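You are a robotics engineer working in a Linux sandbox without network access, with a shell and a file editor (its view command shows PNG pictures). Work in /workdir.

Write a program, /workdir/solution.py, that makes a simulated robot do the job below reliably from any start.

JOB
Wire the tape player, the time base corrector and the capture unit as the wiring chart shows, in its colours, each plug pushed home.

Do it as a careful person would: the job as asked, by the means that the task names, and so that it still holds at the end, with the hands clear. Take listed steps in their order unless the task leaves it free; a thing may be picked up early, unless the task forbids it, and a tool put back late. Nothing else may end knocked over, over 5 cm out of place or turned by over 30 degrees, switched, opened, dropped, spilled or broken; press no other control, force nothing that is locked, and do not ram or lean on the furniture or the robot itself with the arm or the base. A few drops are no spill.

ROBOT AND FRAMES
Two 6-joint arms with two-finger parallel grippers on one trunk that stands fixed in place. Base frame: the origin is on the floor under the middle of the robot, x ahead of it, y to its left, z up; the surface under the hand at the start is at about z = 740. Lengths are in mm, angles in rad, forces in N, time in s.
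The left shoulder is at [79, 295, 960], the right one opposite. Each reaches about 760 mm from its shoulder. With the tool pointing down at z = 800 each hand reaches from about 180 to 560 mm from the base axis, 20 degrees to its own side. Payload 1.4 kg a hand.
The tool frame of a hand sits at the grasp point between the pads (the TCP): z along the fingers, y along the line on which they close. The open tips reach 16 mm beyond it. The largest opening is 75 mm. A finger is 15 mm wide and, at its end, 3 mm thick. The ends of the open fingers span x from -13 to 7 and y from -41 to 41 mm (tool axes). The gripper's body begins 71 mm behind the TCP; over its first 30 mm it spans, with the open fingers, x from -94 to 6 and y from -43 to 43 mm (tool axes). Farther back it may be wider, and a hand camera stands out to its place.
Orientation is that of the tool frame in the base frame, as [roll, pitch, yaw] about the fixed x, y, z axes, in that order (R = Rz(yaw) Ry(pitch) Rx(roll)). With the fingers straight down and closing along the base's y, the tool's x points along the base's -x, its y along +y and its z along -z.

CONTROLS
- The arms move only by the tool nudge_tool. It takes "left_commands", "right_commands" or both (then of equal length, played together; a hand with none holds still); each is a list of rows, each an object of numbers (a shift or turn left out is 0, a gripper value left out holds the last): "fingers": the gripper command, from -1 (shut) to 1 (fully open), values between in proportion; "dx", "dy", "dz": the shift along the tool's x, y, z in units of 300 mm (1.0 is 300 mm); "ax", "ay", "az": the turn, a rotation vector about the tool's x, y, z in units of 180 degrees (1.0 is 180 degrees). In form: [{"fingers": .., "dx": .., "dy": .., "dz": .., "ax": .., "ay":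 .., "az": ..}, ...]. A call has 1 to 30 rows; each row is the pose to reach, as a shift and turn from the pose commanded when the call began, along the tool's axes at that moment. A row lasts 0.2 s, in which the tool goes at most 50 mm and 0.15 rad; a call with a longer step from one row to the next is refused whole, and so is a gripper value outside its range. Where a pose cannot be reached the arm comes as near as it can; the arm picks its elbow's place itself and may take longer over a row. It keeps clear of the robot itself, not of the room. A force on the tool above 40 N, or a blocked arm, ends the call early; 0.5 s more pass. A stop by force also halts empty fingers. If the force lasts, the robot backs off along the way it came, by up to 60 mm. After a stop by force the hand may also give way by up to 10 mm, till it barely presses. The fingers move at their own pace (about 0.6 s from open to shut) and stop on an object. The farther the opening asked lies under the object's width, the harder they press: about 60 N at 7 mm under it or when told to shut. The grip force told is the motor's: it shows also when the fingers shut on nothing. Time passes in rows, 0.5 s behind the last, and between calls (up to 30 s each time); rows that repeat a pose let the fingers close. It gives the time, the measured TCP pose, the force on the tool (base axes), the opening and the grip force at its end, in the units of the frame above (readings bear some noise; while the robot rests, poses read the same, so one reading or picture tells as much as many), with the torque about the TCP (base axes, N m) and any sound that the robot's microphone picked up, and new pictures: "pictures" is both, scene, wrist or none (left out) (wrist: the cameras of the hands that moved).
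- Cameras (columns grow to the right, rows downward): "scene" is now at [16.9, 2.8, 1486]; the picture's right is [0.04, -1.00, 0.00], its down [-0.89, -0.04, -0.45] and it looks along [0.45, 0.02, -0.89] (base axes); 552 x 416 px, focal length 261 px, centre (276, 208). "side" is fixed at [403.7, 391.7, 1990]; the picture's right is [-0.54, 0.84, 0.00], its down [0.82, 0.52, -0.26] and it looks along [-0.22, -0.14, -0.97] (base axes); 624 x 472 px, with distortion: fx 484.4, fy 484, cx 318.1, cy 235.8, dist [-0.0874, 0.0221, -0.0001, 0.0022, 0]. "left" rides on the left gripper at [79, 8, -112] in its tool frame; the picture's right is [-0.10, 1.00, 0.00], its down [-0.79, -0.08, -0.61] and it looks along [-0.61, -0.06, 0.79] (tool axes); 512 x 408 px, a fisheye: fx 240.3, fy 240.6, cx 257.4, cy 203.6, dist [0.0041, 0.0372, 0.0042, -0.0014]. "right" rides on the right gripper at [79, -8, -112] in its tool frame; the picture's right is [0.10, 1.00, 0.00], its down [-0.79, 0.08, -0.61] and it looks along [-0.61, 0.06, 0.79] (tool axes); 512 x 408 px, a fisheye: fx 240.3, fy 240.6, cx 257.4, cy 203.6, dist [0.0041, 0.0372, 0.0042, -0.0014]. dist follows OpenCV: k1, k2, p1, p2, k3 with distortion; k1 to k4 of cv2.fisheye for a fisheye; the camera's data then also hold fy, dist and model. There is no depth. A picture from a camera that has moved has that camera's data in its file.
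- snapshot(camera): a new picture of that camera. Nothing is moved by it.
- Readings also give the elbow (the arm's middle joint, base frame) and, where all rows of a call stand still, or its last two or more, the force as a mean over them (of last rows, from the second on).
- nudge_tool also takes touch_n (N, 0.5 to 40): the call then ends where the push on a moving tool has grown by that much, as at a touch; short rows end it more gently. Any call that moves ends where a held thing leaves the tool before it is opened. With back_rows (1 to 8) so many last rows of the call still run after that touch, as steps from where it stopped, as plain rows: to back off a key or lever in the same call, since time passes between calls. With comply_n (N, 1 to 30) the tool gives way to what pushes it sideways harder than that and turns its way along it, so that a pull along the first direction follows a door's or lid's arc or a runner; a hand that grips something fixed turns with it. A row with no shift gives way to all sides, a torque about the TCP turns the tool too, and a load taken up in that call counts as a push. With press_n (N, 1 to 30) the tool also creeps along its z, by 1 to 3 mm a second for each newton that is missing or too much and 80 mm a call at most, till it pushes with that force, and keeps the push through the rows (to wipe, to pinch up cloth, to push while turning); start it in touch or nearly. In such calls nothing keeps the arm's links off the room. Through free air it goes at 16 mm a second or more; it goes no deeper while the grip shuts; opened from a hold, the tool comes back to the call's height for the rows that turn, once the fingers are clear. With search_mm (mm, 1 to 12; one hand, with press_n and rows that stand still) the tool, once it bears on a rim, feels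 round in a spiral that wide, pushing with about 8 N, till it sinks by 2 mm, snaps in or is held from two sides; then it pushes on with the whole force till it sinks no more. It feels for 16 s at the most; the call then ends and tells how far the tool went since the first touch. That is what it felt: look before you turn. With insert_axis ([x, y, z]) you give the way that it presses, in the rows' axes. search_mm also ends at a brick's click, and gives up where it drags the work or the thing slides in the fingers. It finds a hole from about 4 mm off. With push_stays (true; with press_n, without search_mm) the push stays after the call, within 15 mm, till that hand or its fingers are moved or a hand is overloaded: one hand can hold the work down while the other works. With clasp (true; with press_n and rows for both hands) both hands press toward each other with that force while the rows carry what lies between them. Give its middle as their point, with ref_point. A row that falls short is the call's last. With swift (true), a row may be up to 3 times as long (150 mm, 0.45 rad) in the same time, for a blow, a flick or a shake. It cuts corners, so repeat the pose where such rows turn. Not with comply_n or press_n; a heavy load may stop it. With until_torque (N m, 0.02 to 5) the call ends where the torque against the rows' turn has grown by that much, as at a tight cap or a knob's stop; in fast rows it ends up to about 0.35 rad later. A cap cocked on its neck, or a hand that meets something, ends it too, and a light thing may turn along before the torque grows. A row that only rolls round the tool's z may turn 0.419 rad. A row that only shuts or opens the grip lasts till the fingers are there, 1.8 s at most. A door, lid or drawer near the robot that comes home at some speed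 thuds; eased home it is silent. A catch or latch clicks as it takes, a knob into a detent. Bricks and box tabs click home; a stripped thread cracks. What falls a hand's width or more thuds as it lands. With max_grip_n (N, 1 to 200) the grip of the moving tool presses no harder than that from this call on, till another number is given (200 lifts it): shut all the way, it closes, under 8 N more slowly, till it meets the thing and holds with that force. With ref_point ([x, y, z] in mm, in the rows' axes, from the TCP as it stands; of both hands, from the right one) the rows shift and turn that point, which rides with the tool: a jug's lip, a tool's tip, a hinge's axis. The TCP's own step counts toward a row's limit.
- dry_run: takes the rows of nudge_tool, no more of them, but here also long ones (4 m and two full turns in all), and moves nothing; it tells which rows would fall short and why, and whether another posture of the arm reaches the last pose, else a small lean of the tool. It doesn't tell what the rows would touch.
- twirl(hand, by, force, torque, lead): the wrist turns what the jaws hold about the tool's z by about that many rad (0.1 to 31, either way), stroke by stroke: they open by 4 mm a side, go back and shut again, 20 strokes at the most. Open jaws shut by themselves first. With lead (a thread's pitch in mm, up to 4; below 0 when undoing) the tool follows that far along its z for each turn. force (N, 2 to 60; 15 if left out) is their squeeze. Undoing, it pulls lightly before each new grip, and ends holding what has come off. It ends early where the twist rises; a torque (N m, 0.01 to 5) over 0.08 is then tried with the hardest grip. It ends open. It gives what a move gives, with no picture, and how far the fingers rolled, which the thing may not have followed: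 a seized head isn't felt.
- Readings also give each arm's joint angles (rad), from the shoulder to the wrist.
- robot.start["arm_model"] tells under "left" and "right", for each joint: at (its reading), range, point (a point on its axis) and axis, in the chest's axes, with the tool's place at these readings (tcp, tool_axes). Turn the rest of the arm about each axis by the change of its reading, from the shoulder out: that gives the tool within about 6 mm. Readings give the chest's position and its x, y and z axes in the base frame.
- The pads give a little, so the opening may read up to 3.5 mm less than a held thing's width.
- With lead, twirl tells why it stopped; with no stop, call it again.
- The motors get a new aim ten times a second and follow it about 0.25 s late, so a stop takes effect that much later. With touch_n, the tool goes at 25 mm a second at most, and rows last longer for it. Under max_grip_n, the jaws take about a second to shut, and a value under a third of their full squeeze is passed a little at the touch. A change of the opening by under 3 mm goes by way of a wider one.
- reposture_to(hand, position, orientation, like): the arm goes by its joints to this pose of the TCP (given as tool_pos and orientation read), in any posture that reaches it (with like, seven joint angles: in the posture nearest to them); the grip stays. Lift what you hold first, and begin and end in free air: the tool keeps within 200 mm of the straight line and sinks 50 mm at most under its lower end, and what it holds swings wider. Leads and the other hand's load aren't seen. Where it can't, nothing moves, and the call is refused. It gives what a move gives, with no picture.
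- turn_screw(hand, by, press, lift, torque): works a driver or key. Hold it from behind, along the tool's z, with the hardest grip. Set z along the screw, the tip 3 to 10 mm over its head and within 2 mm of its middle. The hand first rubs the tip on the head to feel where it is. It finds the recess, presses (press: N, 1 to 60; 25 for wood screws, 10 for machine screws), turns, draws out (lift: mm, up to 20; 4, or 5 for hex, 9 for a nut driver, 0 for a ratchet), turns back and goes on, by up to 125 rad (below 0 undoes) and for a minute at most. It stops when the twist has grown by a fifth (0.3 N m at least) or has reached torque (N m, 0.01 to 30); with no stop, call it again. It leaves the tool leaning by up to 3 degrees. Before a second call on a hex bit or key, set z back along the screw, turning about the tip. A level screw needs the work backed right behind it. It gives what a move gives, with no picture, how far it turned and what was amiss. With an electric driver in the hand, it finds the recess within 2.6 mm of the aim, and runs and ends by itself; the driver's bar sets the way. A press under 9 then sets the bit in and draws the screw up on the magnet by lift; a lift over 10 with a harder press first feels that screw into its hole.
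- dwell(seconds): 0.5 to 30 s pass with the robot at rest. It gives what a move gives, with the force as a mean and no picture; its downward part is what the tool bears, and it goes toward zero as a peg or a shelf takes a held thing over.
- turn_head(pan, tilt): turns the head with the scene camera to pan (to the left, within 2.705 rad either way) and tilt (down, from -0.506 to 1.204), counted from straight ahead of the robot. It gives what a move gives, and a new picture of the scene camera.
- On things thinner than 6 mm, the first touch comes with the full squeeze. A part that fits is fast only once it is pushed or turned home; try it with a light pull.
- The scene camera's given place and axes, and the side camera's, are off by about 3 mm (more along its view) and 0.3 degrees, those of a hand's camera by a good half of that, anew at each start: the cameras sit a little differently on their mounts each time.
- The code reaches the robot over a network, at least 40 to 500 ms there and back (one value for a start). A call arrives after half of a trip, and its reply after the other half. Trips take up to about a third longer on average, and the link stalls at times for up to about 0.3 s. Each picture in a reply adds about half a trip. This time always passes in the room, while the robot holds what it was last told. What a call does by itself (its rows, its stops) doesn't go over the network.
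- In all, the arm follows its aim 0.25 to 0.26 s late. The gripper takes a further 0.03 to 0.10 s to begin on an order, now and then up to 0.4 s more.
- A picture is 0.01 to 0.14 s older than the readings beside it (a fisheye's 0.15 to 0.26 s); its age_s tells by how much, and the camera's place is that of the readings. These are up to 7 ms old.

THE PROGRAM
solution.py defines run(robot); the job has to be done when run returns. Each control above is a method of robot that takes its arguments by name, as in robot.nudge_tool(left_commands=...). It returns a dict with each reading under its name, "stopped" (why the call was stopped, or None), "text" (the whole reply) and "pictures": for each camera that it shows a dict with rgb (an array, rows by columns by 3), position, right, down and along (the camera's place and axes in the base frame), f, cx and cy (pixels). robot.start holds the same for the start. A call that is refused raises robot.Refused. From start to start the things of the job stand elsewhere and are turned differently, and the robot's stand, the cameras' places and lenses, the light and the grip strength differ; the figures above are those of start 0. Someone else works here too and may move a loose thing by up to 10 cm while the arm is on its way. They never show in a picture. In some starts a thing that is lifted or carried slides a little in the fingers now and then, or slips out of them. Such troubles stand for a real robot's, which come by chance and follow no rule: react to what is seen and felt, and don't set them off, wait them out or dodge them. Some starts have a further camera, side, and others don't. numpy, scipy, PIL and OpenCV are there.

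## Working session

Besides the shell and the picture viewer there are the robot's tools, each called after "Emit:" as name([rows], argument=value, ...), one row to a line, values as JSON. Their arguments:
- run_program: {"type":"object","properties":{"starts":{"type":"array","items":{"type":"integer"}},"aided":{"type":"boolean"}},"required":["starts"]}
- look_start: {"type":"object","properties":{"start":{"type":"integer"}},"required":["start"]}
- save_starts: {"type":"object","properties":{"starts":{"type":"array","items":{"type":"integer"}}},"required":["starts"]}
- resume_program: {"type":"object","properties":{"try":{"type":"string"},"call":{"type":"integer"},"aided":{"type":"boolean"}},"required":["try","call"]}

Start 0 reads:
time_s: 0.0
left_tool_pos: [326.4, 228.1, 987.7]
left_orientation: [3.136, 0.017, 3.129]
left_contact_force: [-0.8, -0.6, -0.2]
left_torque: [-0.01, -0.02, 0.02]
left_gripper_width: 74.9
left_grip_force: 0.1
left_joint angles: [0.234, 0.162, 0.0, 1.618, 1.347, 1.58, 0.222]
left_elbow: [119.3, 286.8, 1220.4]
right_tool_pos: [258.6, -88.7, 1014.9]
right_orientation: [3.141, 0.011, -3.124]
right_contact_force: [-0.3, 0.1, -0.6]
right_torque: [-0.02, 0.0, -0.03]
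right_gripper_width: 75.0
right_grip_force: 0.1
right_joint angles: [0.723, 0.194, 0.0, 1.471, 1.468, 1.578, 0.703]
right_elbow: [113.7, -249.4, 1219.9]
chest position: [0.0, -0.1, 960.1]
chest axes: [[1.0, -0.0004, 0.0], [0.0004, 1.0, 0.0], [0.0, 0.0, 1.0]]
head pan, tilt: [0.045, 1.101]
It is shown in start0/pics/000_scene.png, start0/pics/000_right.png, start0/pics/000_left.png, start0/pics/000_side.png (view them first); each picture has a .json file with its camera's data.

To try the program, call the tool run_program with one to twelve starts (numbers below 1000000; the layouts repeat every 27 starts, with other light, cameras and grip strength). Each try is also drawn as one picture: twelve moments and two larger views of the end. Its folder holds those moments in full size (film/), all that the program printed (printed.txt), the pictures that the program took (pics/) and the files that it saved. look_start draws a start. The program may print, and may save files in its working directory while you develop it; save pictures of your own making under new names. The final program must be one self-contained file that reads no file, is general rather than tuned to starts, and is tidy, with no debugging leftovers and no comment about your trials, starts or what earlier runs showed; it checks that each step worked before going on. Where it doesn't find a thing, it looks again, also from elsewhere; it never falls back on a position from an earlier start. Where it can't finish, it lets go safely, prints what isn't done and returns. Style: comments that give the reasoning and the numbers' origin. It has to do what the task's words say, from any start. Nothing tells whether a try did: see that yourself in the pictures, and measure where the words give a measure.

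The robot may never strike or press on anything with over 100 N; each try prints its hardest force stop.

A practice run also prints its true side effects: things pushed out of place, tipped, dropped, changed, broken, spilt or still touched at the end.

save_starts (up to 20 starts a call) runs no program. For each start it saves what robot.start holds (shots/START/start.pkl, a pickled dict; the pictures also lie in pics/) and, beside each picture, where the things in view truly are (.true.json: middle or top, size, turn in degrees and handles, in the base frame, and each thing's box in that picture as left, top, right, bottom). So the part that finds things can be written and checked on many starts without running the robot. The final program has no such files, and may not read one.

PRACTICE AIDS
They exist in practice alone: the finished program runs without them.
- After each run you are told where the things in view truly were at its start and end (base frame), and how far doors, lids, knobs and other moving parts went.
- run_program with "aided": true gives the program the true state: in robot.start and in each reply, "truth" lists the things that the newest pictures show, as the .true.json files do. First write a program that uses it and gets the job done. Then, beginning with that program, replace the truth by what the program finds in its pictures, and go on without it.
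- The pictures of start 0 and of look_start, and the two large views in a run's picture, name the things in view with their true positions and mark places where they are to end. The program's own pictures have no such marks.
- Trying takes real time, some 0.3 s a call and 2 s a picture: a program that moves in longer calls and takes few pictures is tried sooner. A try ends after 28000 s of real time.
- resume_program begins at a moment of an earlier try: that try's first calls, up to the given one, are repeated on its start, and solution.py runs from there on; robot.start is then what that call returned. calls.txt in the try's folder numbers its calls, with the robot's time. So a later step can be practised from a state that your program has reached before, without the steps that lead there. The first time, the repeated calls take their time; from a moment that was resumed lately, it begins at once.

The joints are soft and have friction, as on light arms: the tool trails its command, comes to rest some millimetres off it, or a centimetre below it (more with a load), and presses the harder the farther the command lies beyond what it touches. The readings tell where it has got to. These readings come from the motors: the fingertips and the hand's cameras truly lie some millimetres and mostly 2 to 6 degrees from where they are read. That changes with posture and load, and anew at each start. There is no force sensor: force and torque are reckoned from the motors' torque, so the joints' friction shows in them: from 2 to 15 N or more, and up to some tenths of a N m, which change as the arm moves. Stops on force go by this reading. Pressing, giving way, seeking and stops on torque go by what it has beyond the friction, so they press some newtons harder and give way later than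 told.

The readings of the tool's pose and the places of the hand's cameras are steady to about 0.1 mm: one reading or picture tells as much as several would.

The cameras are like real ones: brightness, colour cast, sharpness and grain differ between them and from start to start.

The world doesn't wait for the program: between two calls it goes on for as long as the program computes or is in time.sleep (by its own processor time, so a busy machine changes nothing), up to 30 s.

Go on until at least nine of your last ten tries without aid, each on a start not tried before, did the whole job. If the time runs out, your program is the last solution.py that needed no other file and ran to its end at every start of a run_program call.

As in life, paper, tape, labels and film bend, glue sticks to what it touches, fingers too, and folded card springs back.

```bash
cd /workdir; ls -laR . | head -50; cat start0/pics/*.json; nproc; free -g; python3 -V; pip list 2>/dev/null
```

```text
.:
total 16
drwxr-xr-x  4 agent agent 4096 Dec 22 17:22 .
drwxr-xr-x 22 root  root  4096 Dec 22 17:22 ..
drwxr-xr-x  2 agent agent 4096 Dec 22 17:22 pics
drwxr-xr-x  3 agent agent 4096 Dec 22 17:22 start0

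./pics:
total 8
drwxr-xr-x 2 agent agent 4096 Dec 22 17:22 .
drwxr-xr-x 4 agent agent 4096 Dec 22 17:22 ..

./start0:
total 12
drwxr-xr-x 3 agent agent 4096 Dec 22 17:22 .
drwxr-xr-x 4 agent agent 4096 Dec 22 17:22 ..
drwxr-xr-x 2 agent agent 4096 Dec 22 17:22 pics

./start0/pics:
total 1420
drwxr-xr-x 2 agent agent   4096 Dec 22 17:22 .
drwxr-xr-x 3 agent agent   4096 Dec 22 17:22 ..
-rw-r--r-- 1 agent agent    273 Jan  1  1970 000_left.json
-rw-r--r-- 1 agent agent 320923 Jan  1  1970 000_left.png
-rw-r--r-- 1 agent agent    271 Jan  1  1970 000_right.json
-rw-r--r-- 1 agent agent 301195 Jan  1  1970 000_right.png
-rw-r--r-- 1 agent agent    191 Jan  1  1970 000_scene.json
-rw-r--r-- 1 agent agent 363376 Jan  1  1970 000_scene.png
-rw-r--r-- 1 agent agent    273 Jan  1  1970 000_side.json
-rw-r--r-- 1 agent agent 435860 Jan  1  1970 000_side.png
{"position": [245.1, 236.5, 1097.8], "right": [0.1085, 0.9941, 0.0068], "down": [0.7767, -0.0891, 0.6236], "along": [0.6205, -0.0623, -0.7818], "f": 240.3, "cx": 257.4, "cy": 203.6, "fy": 240.6, "dist": [0.0041, 0.0372, 0.0042, -0.0014], "model": "fisheye", "age_s": 0.195}{"position": [178.4, -98.9, 1127.1], "right": [-0.116, 0.9932, -0.0008], "down": [0.7801, 0.0915, 0.619], "along": [0.6148, 0.0711, -0.7855], "f": 240.3, "cx": 257.4, "cy": 203.6, "fy": 240.6, "dist": [0.0041, 0.0372, 0.0042, -0.0014], "model": "fisheye", "age_s": 0.249}{"position": [16.9, 2.8, 1486.0], "right": [0.0447, -0.999, 0.0], "down": [-0.891, -0.0399, -0.4523], "along": [0.4519, 0.0202, -0.8919], "f": 260.6, "cx": 276.0, "cy": 208.0, "age_s": 0.037}{"position": [403.7, 391.7, 1990.0], "right": [-0.5351, 0.8448, 0.0], "down": [0.8164, 0.517, -0.2574], "along": [-0.2174, -0.1377, -0.9663], "f": 484.4, "cx": 318.1, "cy": 235.8, "fy": 484.0, "dist": [-0.0874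, 0.0221, -0.0001, 0.0022, 0], "model": "radial", "age_s": 0.05}2
               total        used        free      shared  buff/cache   available
Mem:               3           0           3           0           0           3
Swap:              0           0           0
Python 3.13.15
```

View /workdir/start0/pics/000_scene.png

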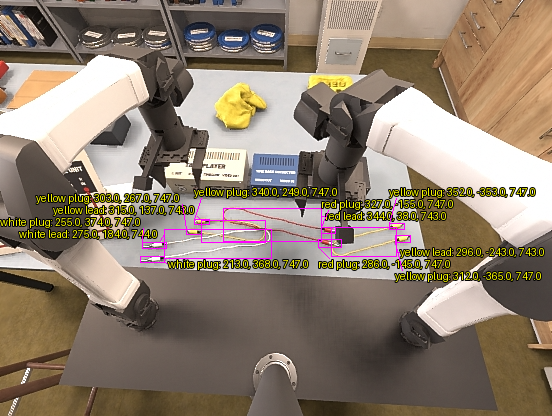

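View /workdir/start0/pics/000_right.png

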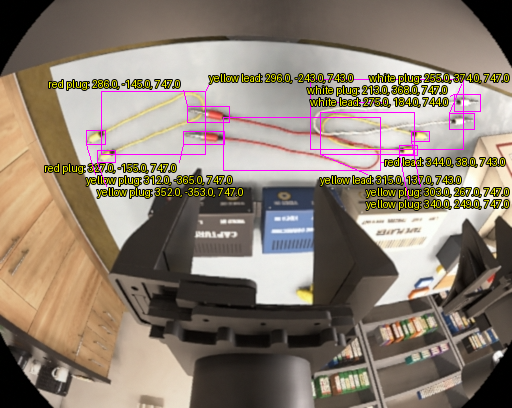

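View /workdir/start0/pics/000_left.png

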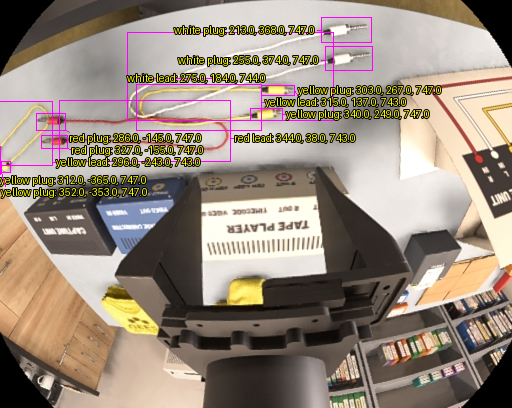

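View /workdir/start0/pics/000_side.png

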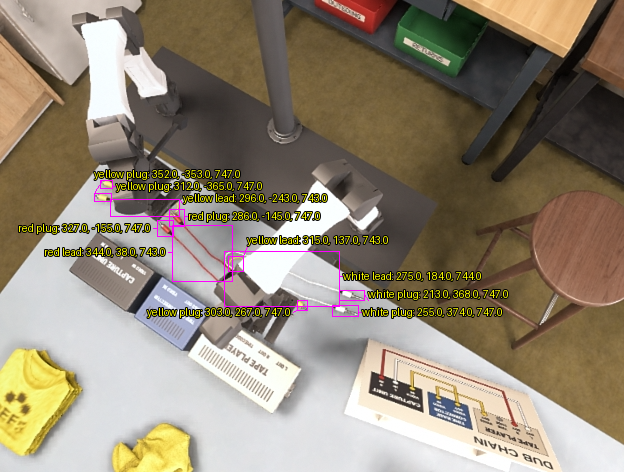

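Emit:
save_starts(starts=[0,1,2,3,4,5,6,7,8,9,10,11,12,13,14,15,16,17,18,19])

```text
shots/0: start.pkl, pics/000_scene.true.json, pics/000_right.true.json, pics/000_left.true.json, pics/000_side.true.json
shots/1: start.pkl, pics/000_scene.true.json, pics/000_right.true.json, pics/000_left.true.json, pics/000_side.true.json
shots/2: start.pkl, pics/000_scene.true.json, pics/000_right.true.json, pics/000_left.true.json, pics/000_side.true.json
shots/3: start.pkl, pics/000_scene.true.json, pics/000_right.true.json, pics/000_left.true.json, pics/000_side.true.json
shots/4: start.pkl, pics/000_scene.true.json, pics/000_right.true.json, pics/000_left.true.json, pics/000_side.true.json
shots/5: start.pkl, pics/000_scene.true.json, pics/000_right.true.json, pics/000_left.true.json, pics/000_side.true.json
shots/6: start.pkl, pics/000_scene.true.json, pics/000_right.true.json, pics/000_left.true.json, pics/000_side.true.json
shots/7: start.pkl, pics/000_scene.true.json, pics/000_right.true.json, pics/000_left.true.json, pics/000_side.true.json
shots/8: start.pkl, pics/000_scene.true.json, pics/000_right.true.json, pics/000_left.true.json, pics/000_side.true.json
shots/9: start.pkl, pics/000_scene.true.json, pics/000_right.true.json, pics/000_left.true.json, pics/000_side.true.json
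shots/10: start.pkl, pics/000_scene.true.json, pics/000_right.true.json, pics/000_left.true.json, pics/000_side.true.json
shots/11: start.pkl, pics/000_scene.true.json, pics/000_right.true.json, pics/000_left.true.json, pics/000_side.true.json
shots/12: start.pkl, pics/000_scene.true.json, pics/000_right.true.json, pics/000_left.true.json, pics/000_side.true.json
shots/13: start.pkl, pics/000_scene.true.json, pics/000_right.true.json, pics/000_left.true.json, pics/000_side.true.json
shots/14: start.pkl, pics/000_scene.true.json, pics/000_right.true.json, pics/000_left.true.json, pics/000_side.true.json
shots/15: start.pkl, pics/000_scene.true.json, pics/000_right.true.json, pics/000_left.true.json, pics/000_side.true.json
shots/16: start.pkl, pics/000_scene.true.json, pics/000_right.true.json, pics/000_left.true.json, pics/000_side.true.json
shots/17: start.pkl, pics/000_scene.true.json, pics/000_right.true.json, pics/000_left.true.json, pics/000_side.true.json
shots/18: start.pkl, pics/000_scene.true.json, pics/000_right.true.json, pics/000_left.true.json, pics/000_side.true.json
shots/19: start.pkl, pics/000_scene.true.json, pics/000_right.true.json, pics/000_left.true.json, pics/000_side.true.json
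```

Emit:
look_start(start=1)

```text
time_s: 0.0
left_tool_pos: [267.2, 459.6, 984.3]
left_orientation: [-3.131, -0.005, -3.127]
left_contact_force: [-0.6, 0.4, 0.3]
left_torque: [0.02, -0.02, 0.02]
left_gripper_width: 75.1
left_grip_force: 0.0
left_joint angles: [-0.571, 0.106, 0.0, 1.698, 1.347, 1.566, -0.557]
left_elbow: [100.3, 324.3, 1221.6]
right_tool_pos: [254.0, -95.2, 1022.7]
right_orientation: [3.122, 0.0, -3.126]
right_contact_force: [-0.3, -0.1, -0.9]
right_torque: [-0.03, -0.03, -0.02]
right_gripper_width: 75.1
right_grip_force: 0.0
right_joint angles: [0.705, 0.164, 0.0, 1.478, 1.487, 1.557, 0.689]
right_elbow: [106.2, -258.7, 1219.0]
chest position: [0.0, 0.1, 960.0]
chest axes: [[1.0, -0.0004, 0.0], [0.0004, 1.0, 0.0], [0.0, 0.0, 1.0]]
pictures: runs/002_start1/pics/000_scene.png, runs/002_start1/pics/000_right.png, runs/002_start1/pics/000_left.png, runs/002_start1/pics/000_side.png
```

```bash
cd /workdir; ls shots/0 shots/0/pics; cat shots/0/pics/000_scene.true.json; echo; cat shots/0/pics/000_left.true.json; python3 -c "
import pickle
d=pickle.load(open('shots/0/start.pkl','rb'))
for k,v in d.items():
    if k=='pictures':
        for c,p in v.items(): print(c,{a:(b if a!='rgb' else b.shape) for a,b in p.items()})
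    else: print(k,':',v)
"; python3 -c "
import numpy,scipy,cv2,PIL;print(numpy.__version__,scipy.__version__,cv2.__version__,PIL.__version__)
import importlib
for m in ['torch','sklearn','matplotlib','numba','skimage','mujoco']:
    try: importlib.import_module(m); print(m,'ok')
    except Exception as e: print(m,'no')
"; which gcc g++ cc
```

```text
shots/0:
pics
start.pkl

shots/0/pics:
000_left.json
000_left.png
000_left.true.json
000_right.json
000_right.png
000_right.true.json
000_scene.json
000_scene.png
000_scene.true.json
000_side.json
000_side.png
000_side.true.json
{"time_s": 0.0, "things": [{"name": "white lead", "centre": [275.0, 184.0, 744.0], "corners": [[286.0, 38.0, 742.0], [317.0, 44.0, 746.0], [262.0, 343.0, 747.0], [220.0, 337.0, 747.0]], "top_z": 747.0, "box": [164, 229, 271, 258]}, {"name": "white plug", "centre": [213.0, 368.0, 747.0], "size": [14.0, 14.0, 68.0], "yaw": 13.0, "tilt": 90, "foot_top_z": [739.0, 755.0], "box": [140, 256, 164, 262]}, {"name": "white plug", "centre": [255.0, 374.0, 747.0], "size": [14.0, 14.0, 68.0], "yaw": 14.0, "tilt": 90, "foot_top_z": [739.0, 755.0], "box": [142, 242, 166, 248]}, {"name": "red lead", "centre": [344.0, 38.0, 743.0], "corners": [[332.0, -124.0, 747.0], [387.0, 175.0, 742.0], [358.0, 182.0, 742.0], [294.0, -114.0, 747.0]], "top_z": 747.0, "box": [223, 208, 321, 241]}, {"name": "red plug", "centre": [286.0, -145.0, 747.0], "size": [14.0, 14.0, 68.0], "yaw": -12.0, "tilt": 90, "foot_top_z": [739.0, 755.0], "box": [318, 239, 341, 247]}, {"name": "red plug", "centre": [327.0, -155.0, 747.0], "size": [14.0, 14.0, 68.0], "yaw": 162.0, "tilt": 90, "foot_top_z": [740.0, 754.0], "box": [321, 227, 335, 233]}, {"name": "yellow lead", "centre": [315.0, 137.0, 743.0], "corners": [[321.0, 55.0, 742.0], [342.0, 227.0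, 747.0], [302.0, 245.0, 747.0], [288.0, 62.0, 742.0]], "top_z": 747.0, "box": [201, 220, 265, 242]}, {"name": "yellow plug", "centre": [303.0, 267.0, 747.0], "size": [14.0, 14.0, 48.0], "yaw": -2.0, "tilt": 90, "foot_top_z": [740.0, 754.0], "box": [186, 229, 201, 234]}, {"name": "yellow plug", "centre": [340.0, 249.0, 747.0], "size": [14.0, 14.0, 48.0], "yaw": -166.0, "tilt": 89, "foot_top_z": [739.0, 755.0], "box": [194, 219, 209, 224]}, {"name": "yellow lead", "centre": [296.0, -243.0, 743.0], "corners": [[306.0, -344.0, 747.0], [346.0, -332.0, 747.0], [286.0, -156.0, 742.0], [254.0, -165.0, 742.0]], "top_z": 747.0, "box": [331, 227, 396, 256]}, {"name": "yellow plug", "centre": [312.0, -365.0, 747.0], "size": [14.0, 14.0, 48.0], "yaw": 28.0, "tilt": 90, "foot_top_z": [740.0, 754.0], "box": [395, 235, 410, 242]}, {"name": "yellow plug", "centre": [352.0, -353.0, 747.0], "size": [14.0, 14.0, 48.0], "yaw": -171.0, "tilt": 90, "foot_top_z": [740.0, 754.0], "box": [389, 223, 404, 229]}]}
{"time_s": 0.0, "things": [{"name": "white lead", "centre": [275.0, 184.0, 744.0], "corners": [[286.0, 38.0, 742.0], [317.0, 44.0, 746.0], [262.0, 343.0, 747.0], [220.0, 337.0, 747.0]], "top_z": 747.0, "box": [127, 32, 333, 120]}, {"name": "white plug", "centre": [213.0, 368.0, 747.0], "size": [14.0, 14.0, 68.0], "yaw": 13.0, "tilt": 90, "foot_top_z": [739.0, 755.0], "box": [321, 17, 371, 42]}, {"name": "white plug", "centre": [255.0, 374.0, 747.0], "size": [14.0, 14.0, 68.0], "yaw": 14.0, "tilt": 90, "foot_top_z": [739.0, 755.0], "box": [325, 46, 372, 70]}, {"name": "red lead", "centre": [344.0, 38.0, 743.0], "corners": [[332.0, -124.0, 747.0], [387.0, 175.0, 742.0], [358.0, 182.0, 742.0], [294.0, -114.0, 747.0]], "top_z": 747.0, "box": [59, 100, 230, 161]}, {"name": "red plug", "centre":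 [286.0, -145.0, 747.0], "size": [14.0, 14.0, 68.0], "yaw": -12.0, "tilt": 90, "foot_top_z": [739.0, 755.0], "box": [36, 113, 65, 130]}, {"name": "red plug", "centre": [327.0, -155.0, 747.0], "size": [14.0, 14.0, 68.0], "yaw": 162.0, "tilt": 90, "foot_top_z": [740.0, 754.0], "box": [41, 135, 67, 148]}, {"name": "yellow lead", "centre": [315.0, 137.0, 743.0], "corners": [[321.0, 55.0, 742.0], [342.0, 227.0, 747.0], [302.0, 245.0, 747.0], [288.0, 62.0, 742.0]], "top_z": 747.0, "box": [136, 84, 261, 130]}, {"name": "yellow plug", "centre": [303.0, 267.0, 747.0], "size": [14.0, 14.0, 48.0], "yaw": -2.0, "tilt": 90, "foot_top_z": [740.0, 754.0], "box": [261, 85, 294, 95]}, {"name": "yellow plug", "centre": [340.0, 249.0, 747.0], "size": [14.0, 14.0, 48.0], "yaw": -166.0, "tilt": 89, "foot_top_z": [739.0, 755.0], "box": [250, 108, 282, 120]}, {"name": "yellow lead", "centre": [296.0, -243.0, 743.0], "corners": [[306.0, -344.0, 747.0], [346.0, -332.0, 747.0], [286.0, -156.0, 742.0], [254.0, -165.0, 742.0]], "top_z": 747.0, "box": [-4, 101, 52, 165]}, {"name": "yellow plug", "centre": [312.0, -365.0, 747.0], "size": [14.0, 14.0, 48.0], "yaw": 28.0, "tilt": 90, "foot_top_z": [740.0, 754.0], "box": [-10, 146, 0, 158]}, {"name": "yellow plug", "centre": [352.0, -353.0, 747.0], "size": [14.0, 14.0, 48.0], "yaw": -171.0, "tilt": 90, "foot_top_z": [740.0, 754.0], "box": [1, 161, 10, 172]}]}stopped : None
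text : time_s: 0.0
left_tool_pos: [326.4, 228.1, 987.7]
left_orientation: [3.136, 0.017, 3.129]
left_contact_force: [-0.8, -0.6, -0.2]
left_torque: [-0.01, -0.02, 0.02]
left_gripper_width: 74.9
left_grip_force: 0.1
left_joint angles: [0.234, 0.162, 0.0, 1.618, 1.347, 1.58, 0.222]
left_elbow: [119.3, 286.8, 1220.4]
right_tool_pos: [258.6, -88.7, 1014.9]
right_orientation: [3.141, 0.011, -3.124]
right_contact_force: [-0.3, 0.1, -0.6]
right_torque: [-0.02, 0.0, -0.03]
right_gripper_width: 75.0
right_grip_force: 0.1
right_joint angles: [0.723, 0.194, 0.0, 1.471, 1.468, 1.578, 0.703]
right_elbow: [113.7, -249.4, 1219.9]
chest position: [0.0, -0.1, 960.1]
chest axes: [[1.0, -0.0004, 0.0], [0.0004, 1.0, 0.0], [0.0, 0.0, 1.0]]
head pan, tilt: [0.045, 1.101]
time_s : 0.0
left_tool_pos : [326.4, 228.1, 987.7]
left_orientation : [3.136, 0.017, 3.129]
left_contact_force : [-0.8, -0.6, -0.2]
left_torque : [-0.01, -0.02, 0.02]
left_gripper_width : 74.9
left_grip_force : 0.1
left_joint angles : [0.234, 0.162, 0.0, 1.618, 1.347, 1.58, 0.222]
left_elbow : [119.3, 286.8, 1220.4]
right_tool_pos : [258.6, -88.7, 1014.9]
right_orientation : [3.141, 0.011, -3.124]
right_contact_force : [-0.3, 0.1, -0.6]
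right_torque : [-0.02, 0.0, -0.03]
right_gripper_width : 75.0
right_grip_force : 0.1
right_joint angles : [0.723, 0.194, 0.0, 1.471, 1.468, 1.578, 0.703]
right_elbow : [113.7, -249.4, 1219.9]
chest position : [0.0, -0.1, 960.1]
chest axes : [[1.0, -0.0004, 0.0], [0.0004, 1.0, 0.0], [0.0, 0.0, 1.0]]
head pan, tilt : [0.045, 1.101]
scene {'position': array([  16.9,    2.8, 1486. ]), 'right': array([ 0.0447, -0.999 ,  0.    ]), 'down': array([-0.891 , -0.0399, -0.4523]), 'along': array([ 0.4519,  0.0202, -0.8919]), 'f': 260.6, 'cx': 276.0, 'cy': 208.0, 'age_s': 0.037, 'rgb': (416, 552, 3)}
right {'position': array([ 178.4,  -98.9, 1127.1]), 'right': array([-1.160e-01,  9.932e-01, -8.000e-04]), 'down': array([0.7801, 0.0915, 0.619 ]), 'along': array([ 0.6148,  0.0711, -0.7855]), 'f': 240.3, 'cx': 257.4, 'cy': 203.6, 'fy': 240.6, 'dist': array([ 0.0041,  0.0372,  0.0042, -0.0014]), 'model': 'fisheye', 'age_s': 0.249, 'rgb': (408, 512, 3)}
left {'position': array([ 245.1,  236.5, 1097.8]), 'right': array([0.1085, 0.9941, 0.0068]), 'down': array([ 0.7767, -0.0891,  0.6236]), 'along': array([ 0.6205, -0.0623, -0.7818]), 'f': 240.3, 'cx': 257.4, 'cy': 203.6, 'fy': 240.6, 'dist': array([ 0.0041,  0.0372,  0.0042, -0.0014]), 'model': 'fisheye', 'age_s': 0.195, 'rgb': (408, 512, 3)}
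side {'position': array([ 403.7,  391.7, 1990. ]), 'right': array([-0.5351,  0.8448,  0.    ]), 'down': array([ 0.8164,  0.517 , -0.2574]), 'along': array([-0.2174, -0.1377, -0.9663]), 'f': 484.4, 'cx': 318.1, 'cy': 235.8, 'fy': 484.0, 'dist': array([-0.0874,  0.0221, -0.0001,  0.0022,  0.    ]), 'model': 'radial', 'age_s': 0.05, 'rgb': (472, 624, 3)}
arm_model : {'left': {'at': [0.23353, 0.16179, 0.0, 1.61722, 1.34687, 1.5804, 0.22201], 'range': [[-2.58309, 3.01942], [-1.53589, 2.05949], [0.0, 0.0], [0.03491, 3.05433], [-1.53589, 1.53589], [0.03491, 3.10669], [-2.05949, 2.05949]], 'point': [[60.0, 300.0, -40.9], [79.5, 295.3, 0.0], [79.5, 295.3, 0.0], [120.8, 285.5, 260.6], [366.1, 227.2, 268.6], [405.7, 217.8, 195.2], [367.8, 227.1, 159.3]], 'axis': [[0.0, 0.0, -1.0], [0.2314, 0.9729, 0.0], [0.0, 0.0, 0.0], [0.2314, 0.9729, 0.0], [0.2314, 0.9729, 0.0], [0.9727, -0.2314, 0.0157], [-0.0175, -0.0056, 0.9998]], 'slides': [False, False, False, False, False, False, False], 'tcp': [326.1, 228.4, 27.6], 'tool_axes': [[-0.9998, 0.0115, -0.0174], [0.0114, 0.9999, 0.0058], [0.0175, 0.0056, -0.9998]]}, 'right': {'at': [0.72204, 0.19373, 0.0, 1.47131, 1.468, 1.5776, 0.70372], 'range': [[-2.58309, 3.01942], [-1.53589, 2.05949], [0.0, 0.0], [0.03491, 3.05433], [-1.53589, 1.53589], [0.03491, 3.10669], [-2.05949, 2.05949]], 'point': [[60.0, -300.0, -40.9], [75.0, -286.8, 0.0], [75.0, -286.8, 0.0], [113.1, -253.2, 259.1], [300.4, -88.3, 295.7], [330.6, -61.8, 222.1], [301.3, -87.8, 186.5]], 'axis': [[0.0, 0.0, 1.0], [-0.6609, 0.7505, 0.0], [0.0, 0.0, 0.0], [-0.6609, 0.7505, 0.0], [-0.6609, 0.7505, 0.0], [-0.7505, -0.6608, -0.0085], [0.0109, 0.0005, -0.9999]], 'slides': [False, False, False, False, False, False, False], 'tcp': [258.7, -88.6, 55.0], 'tool_axes': [[-0.9998, -0.0182, -0.0109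], [-0.0182, 0.9998, 0.0003], [0.0109, 0.0005, -0.9999]]}}
2.3.5 1.16.1 4.12.0 12.3.0
torch no
sklearn no
matplotlib no
numba no
skimage no
mujoco okwhich: no gcc in (/usr/local/sbin:/usr/local/bin:/usr/sbin:/usr/bin:/sbin:/bin)
which: no g++ in (/usr/local/sbin:/usr/local/bin:/usr/sbin:/usr/bin:/sbin:/bin)
which: no cc in (/usr/local/sbin:/usr/local/bin:/usr/sbin:/usr/bin:/sbin:/bin)
```

Emit:
save_starts(starts=[20,21,22,23,24,25,26])

```text
shots/20: start.pkl, pics/000_scene.true.json, pics/000_right.true.json, pics/000_left.true.json, pics/000_side.true.json
shots/21: start.pkl, pics/000_scene.true.json, pics/000_right.true.json, pics/000_left.true.json, pics/000_side.true.json
shots/22: start.pkl, pics/000_scene.true.json, pics/000_right.true.json, pics/000_left.true.json, pics/000_side.true.json
shots/23: start.pkl, pics/000_scene.true.json, pics/000_right.true.json, pics/000_left.true.json, pics/000_side.true.json
shots/24: start.pkl, pics/000_scene.true.json, pics/000_right.true.json, pics/000_left.true.json, pics/000_side.true.json
shots/25: start.pkl, pics/000_scene.true.json, pics/000_right.true.json, pics/000_left.true.json, pics/000_side.true.json
shots/26: start.pkl, pics/000_scene.true.json, pics/000_right.true.json, pics/000_left.true.json, pics/000_side.true.json
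```

```bash
cd /workdir; mkdir -p dev/v; cat > dev/sheet.py <<'E'
import sys,pickle,cv2,numpy as np
def load(s): return pickle.load(open(f'/workdir/shots/{s}/start.pkl','rb'))
if __name__=='__main__':
    cam=sys.argv[1]; ss=list(map(int,sys.argv[3:]))
    ims=[]
    for s in ss:
        p=load(s)['pictures']
        im=p[cam]['rgb'][:,:,::-1].copy() if cam in p else np.zeros((472,624,3),np.uint8)
        cv2.putText(im,str(s),(5,20),0,0.7,(0,0,255),2)
        ims.append(im)
    n=3
    while len(ims)%n: ims.append(ims[0]*0)
    cv2.imwrite(sys.argv[2],np.vstack([np.hstack(ims[i:i+n]) for i in range(0,len(ims),n)]))
E
python3 dev/sheet.py scene dev/v/a.png 0 1 2 3 4 5 6 7 8;python3 dev/sheet.py side dev/v/b.png 0 1 2 3 4 5 6 7 8
python3 -c "
import sys; sys.path.insert(0,'dev')
from sheet import *
for s in range(27):
    d=load(s); print(s,{c:(p['rgb'].shape[:2],p['f']) for c,p in d['pictures'].items()},d['left_tool_pos'],d['right_tool_pos'],d['chest position'],d['head pan, tilt'])
"
```

```text
0 {'scene': ((416, 552), 260.6), 'right': ((408, 512), 240.3), 'left': ((408, 512), 240.3), 'side': ((472, 624), 484.4)} [326.4, 228.1, 987.7] [258.6, -88.7, 1014.9] [0.0, -0.1, 960.1] [0.045, 1.101]Traceback (most recent call last):
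  File "<string>", line 5, in <module>
    d=load(s); print(s,{c:(p['rgb'].shape[:2],p['f']) for c,p in d['pictures'].items()},d['left_tool_pos'],d['right_tool_pos'],d['chest position'],d['head pan, tilt'])
                                                                                                                                                   ~^^^^^^^^^^^^^^^^^^
KeyError: 'head pan, tilt'
```

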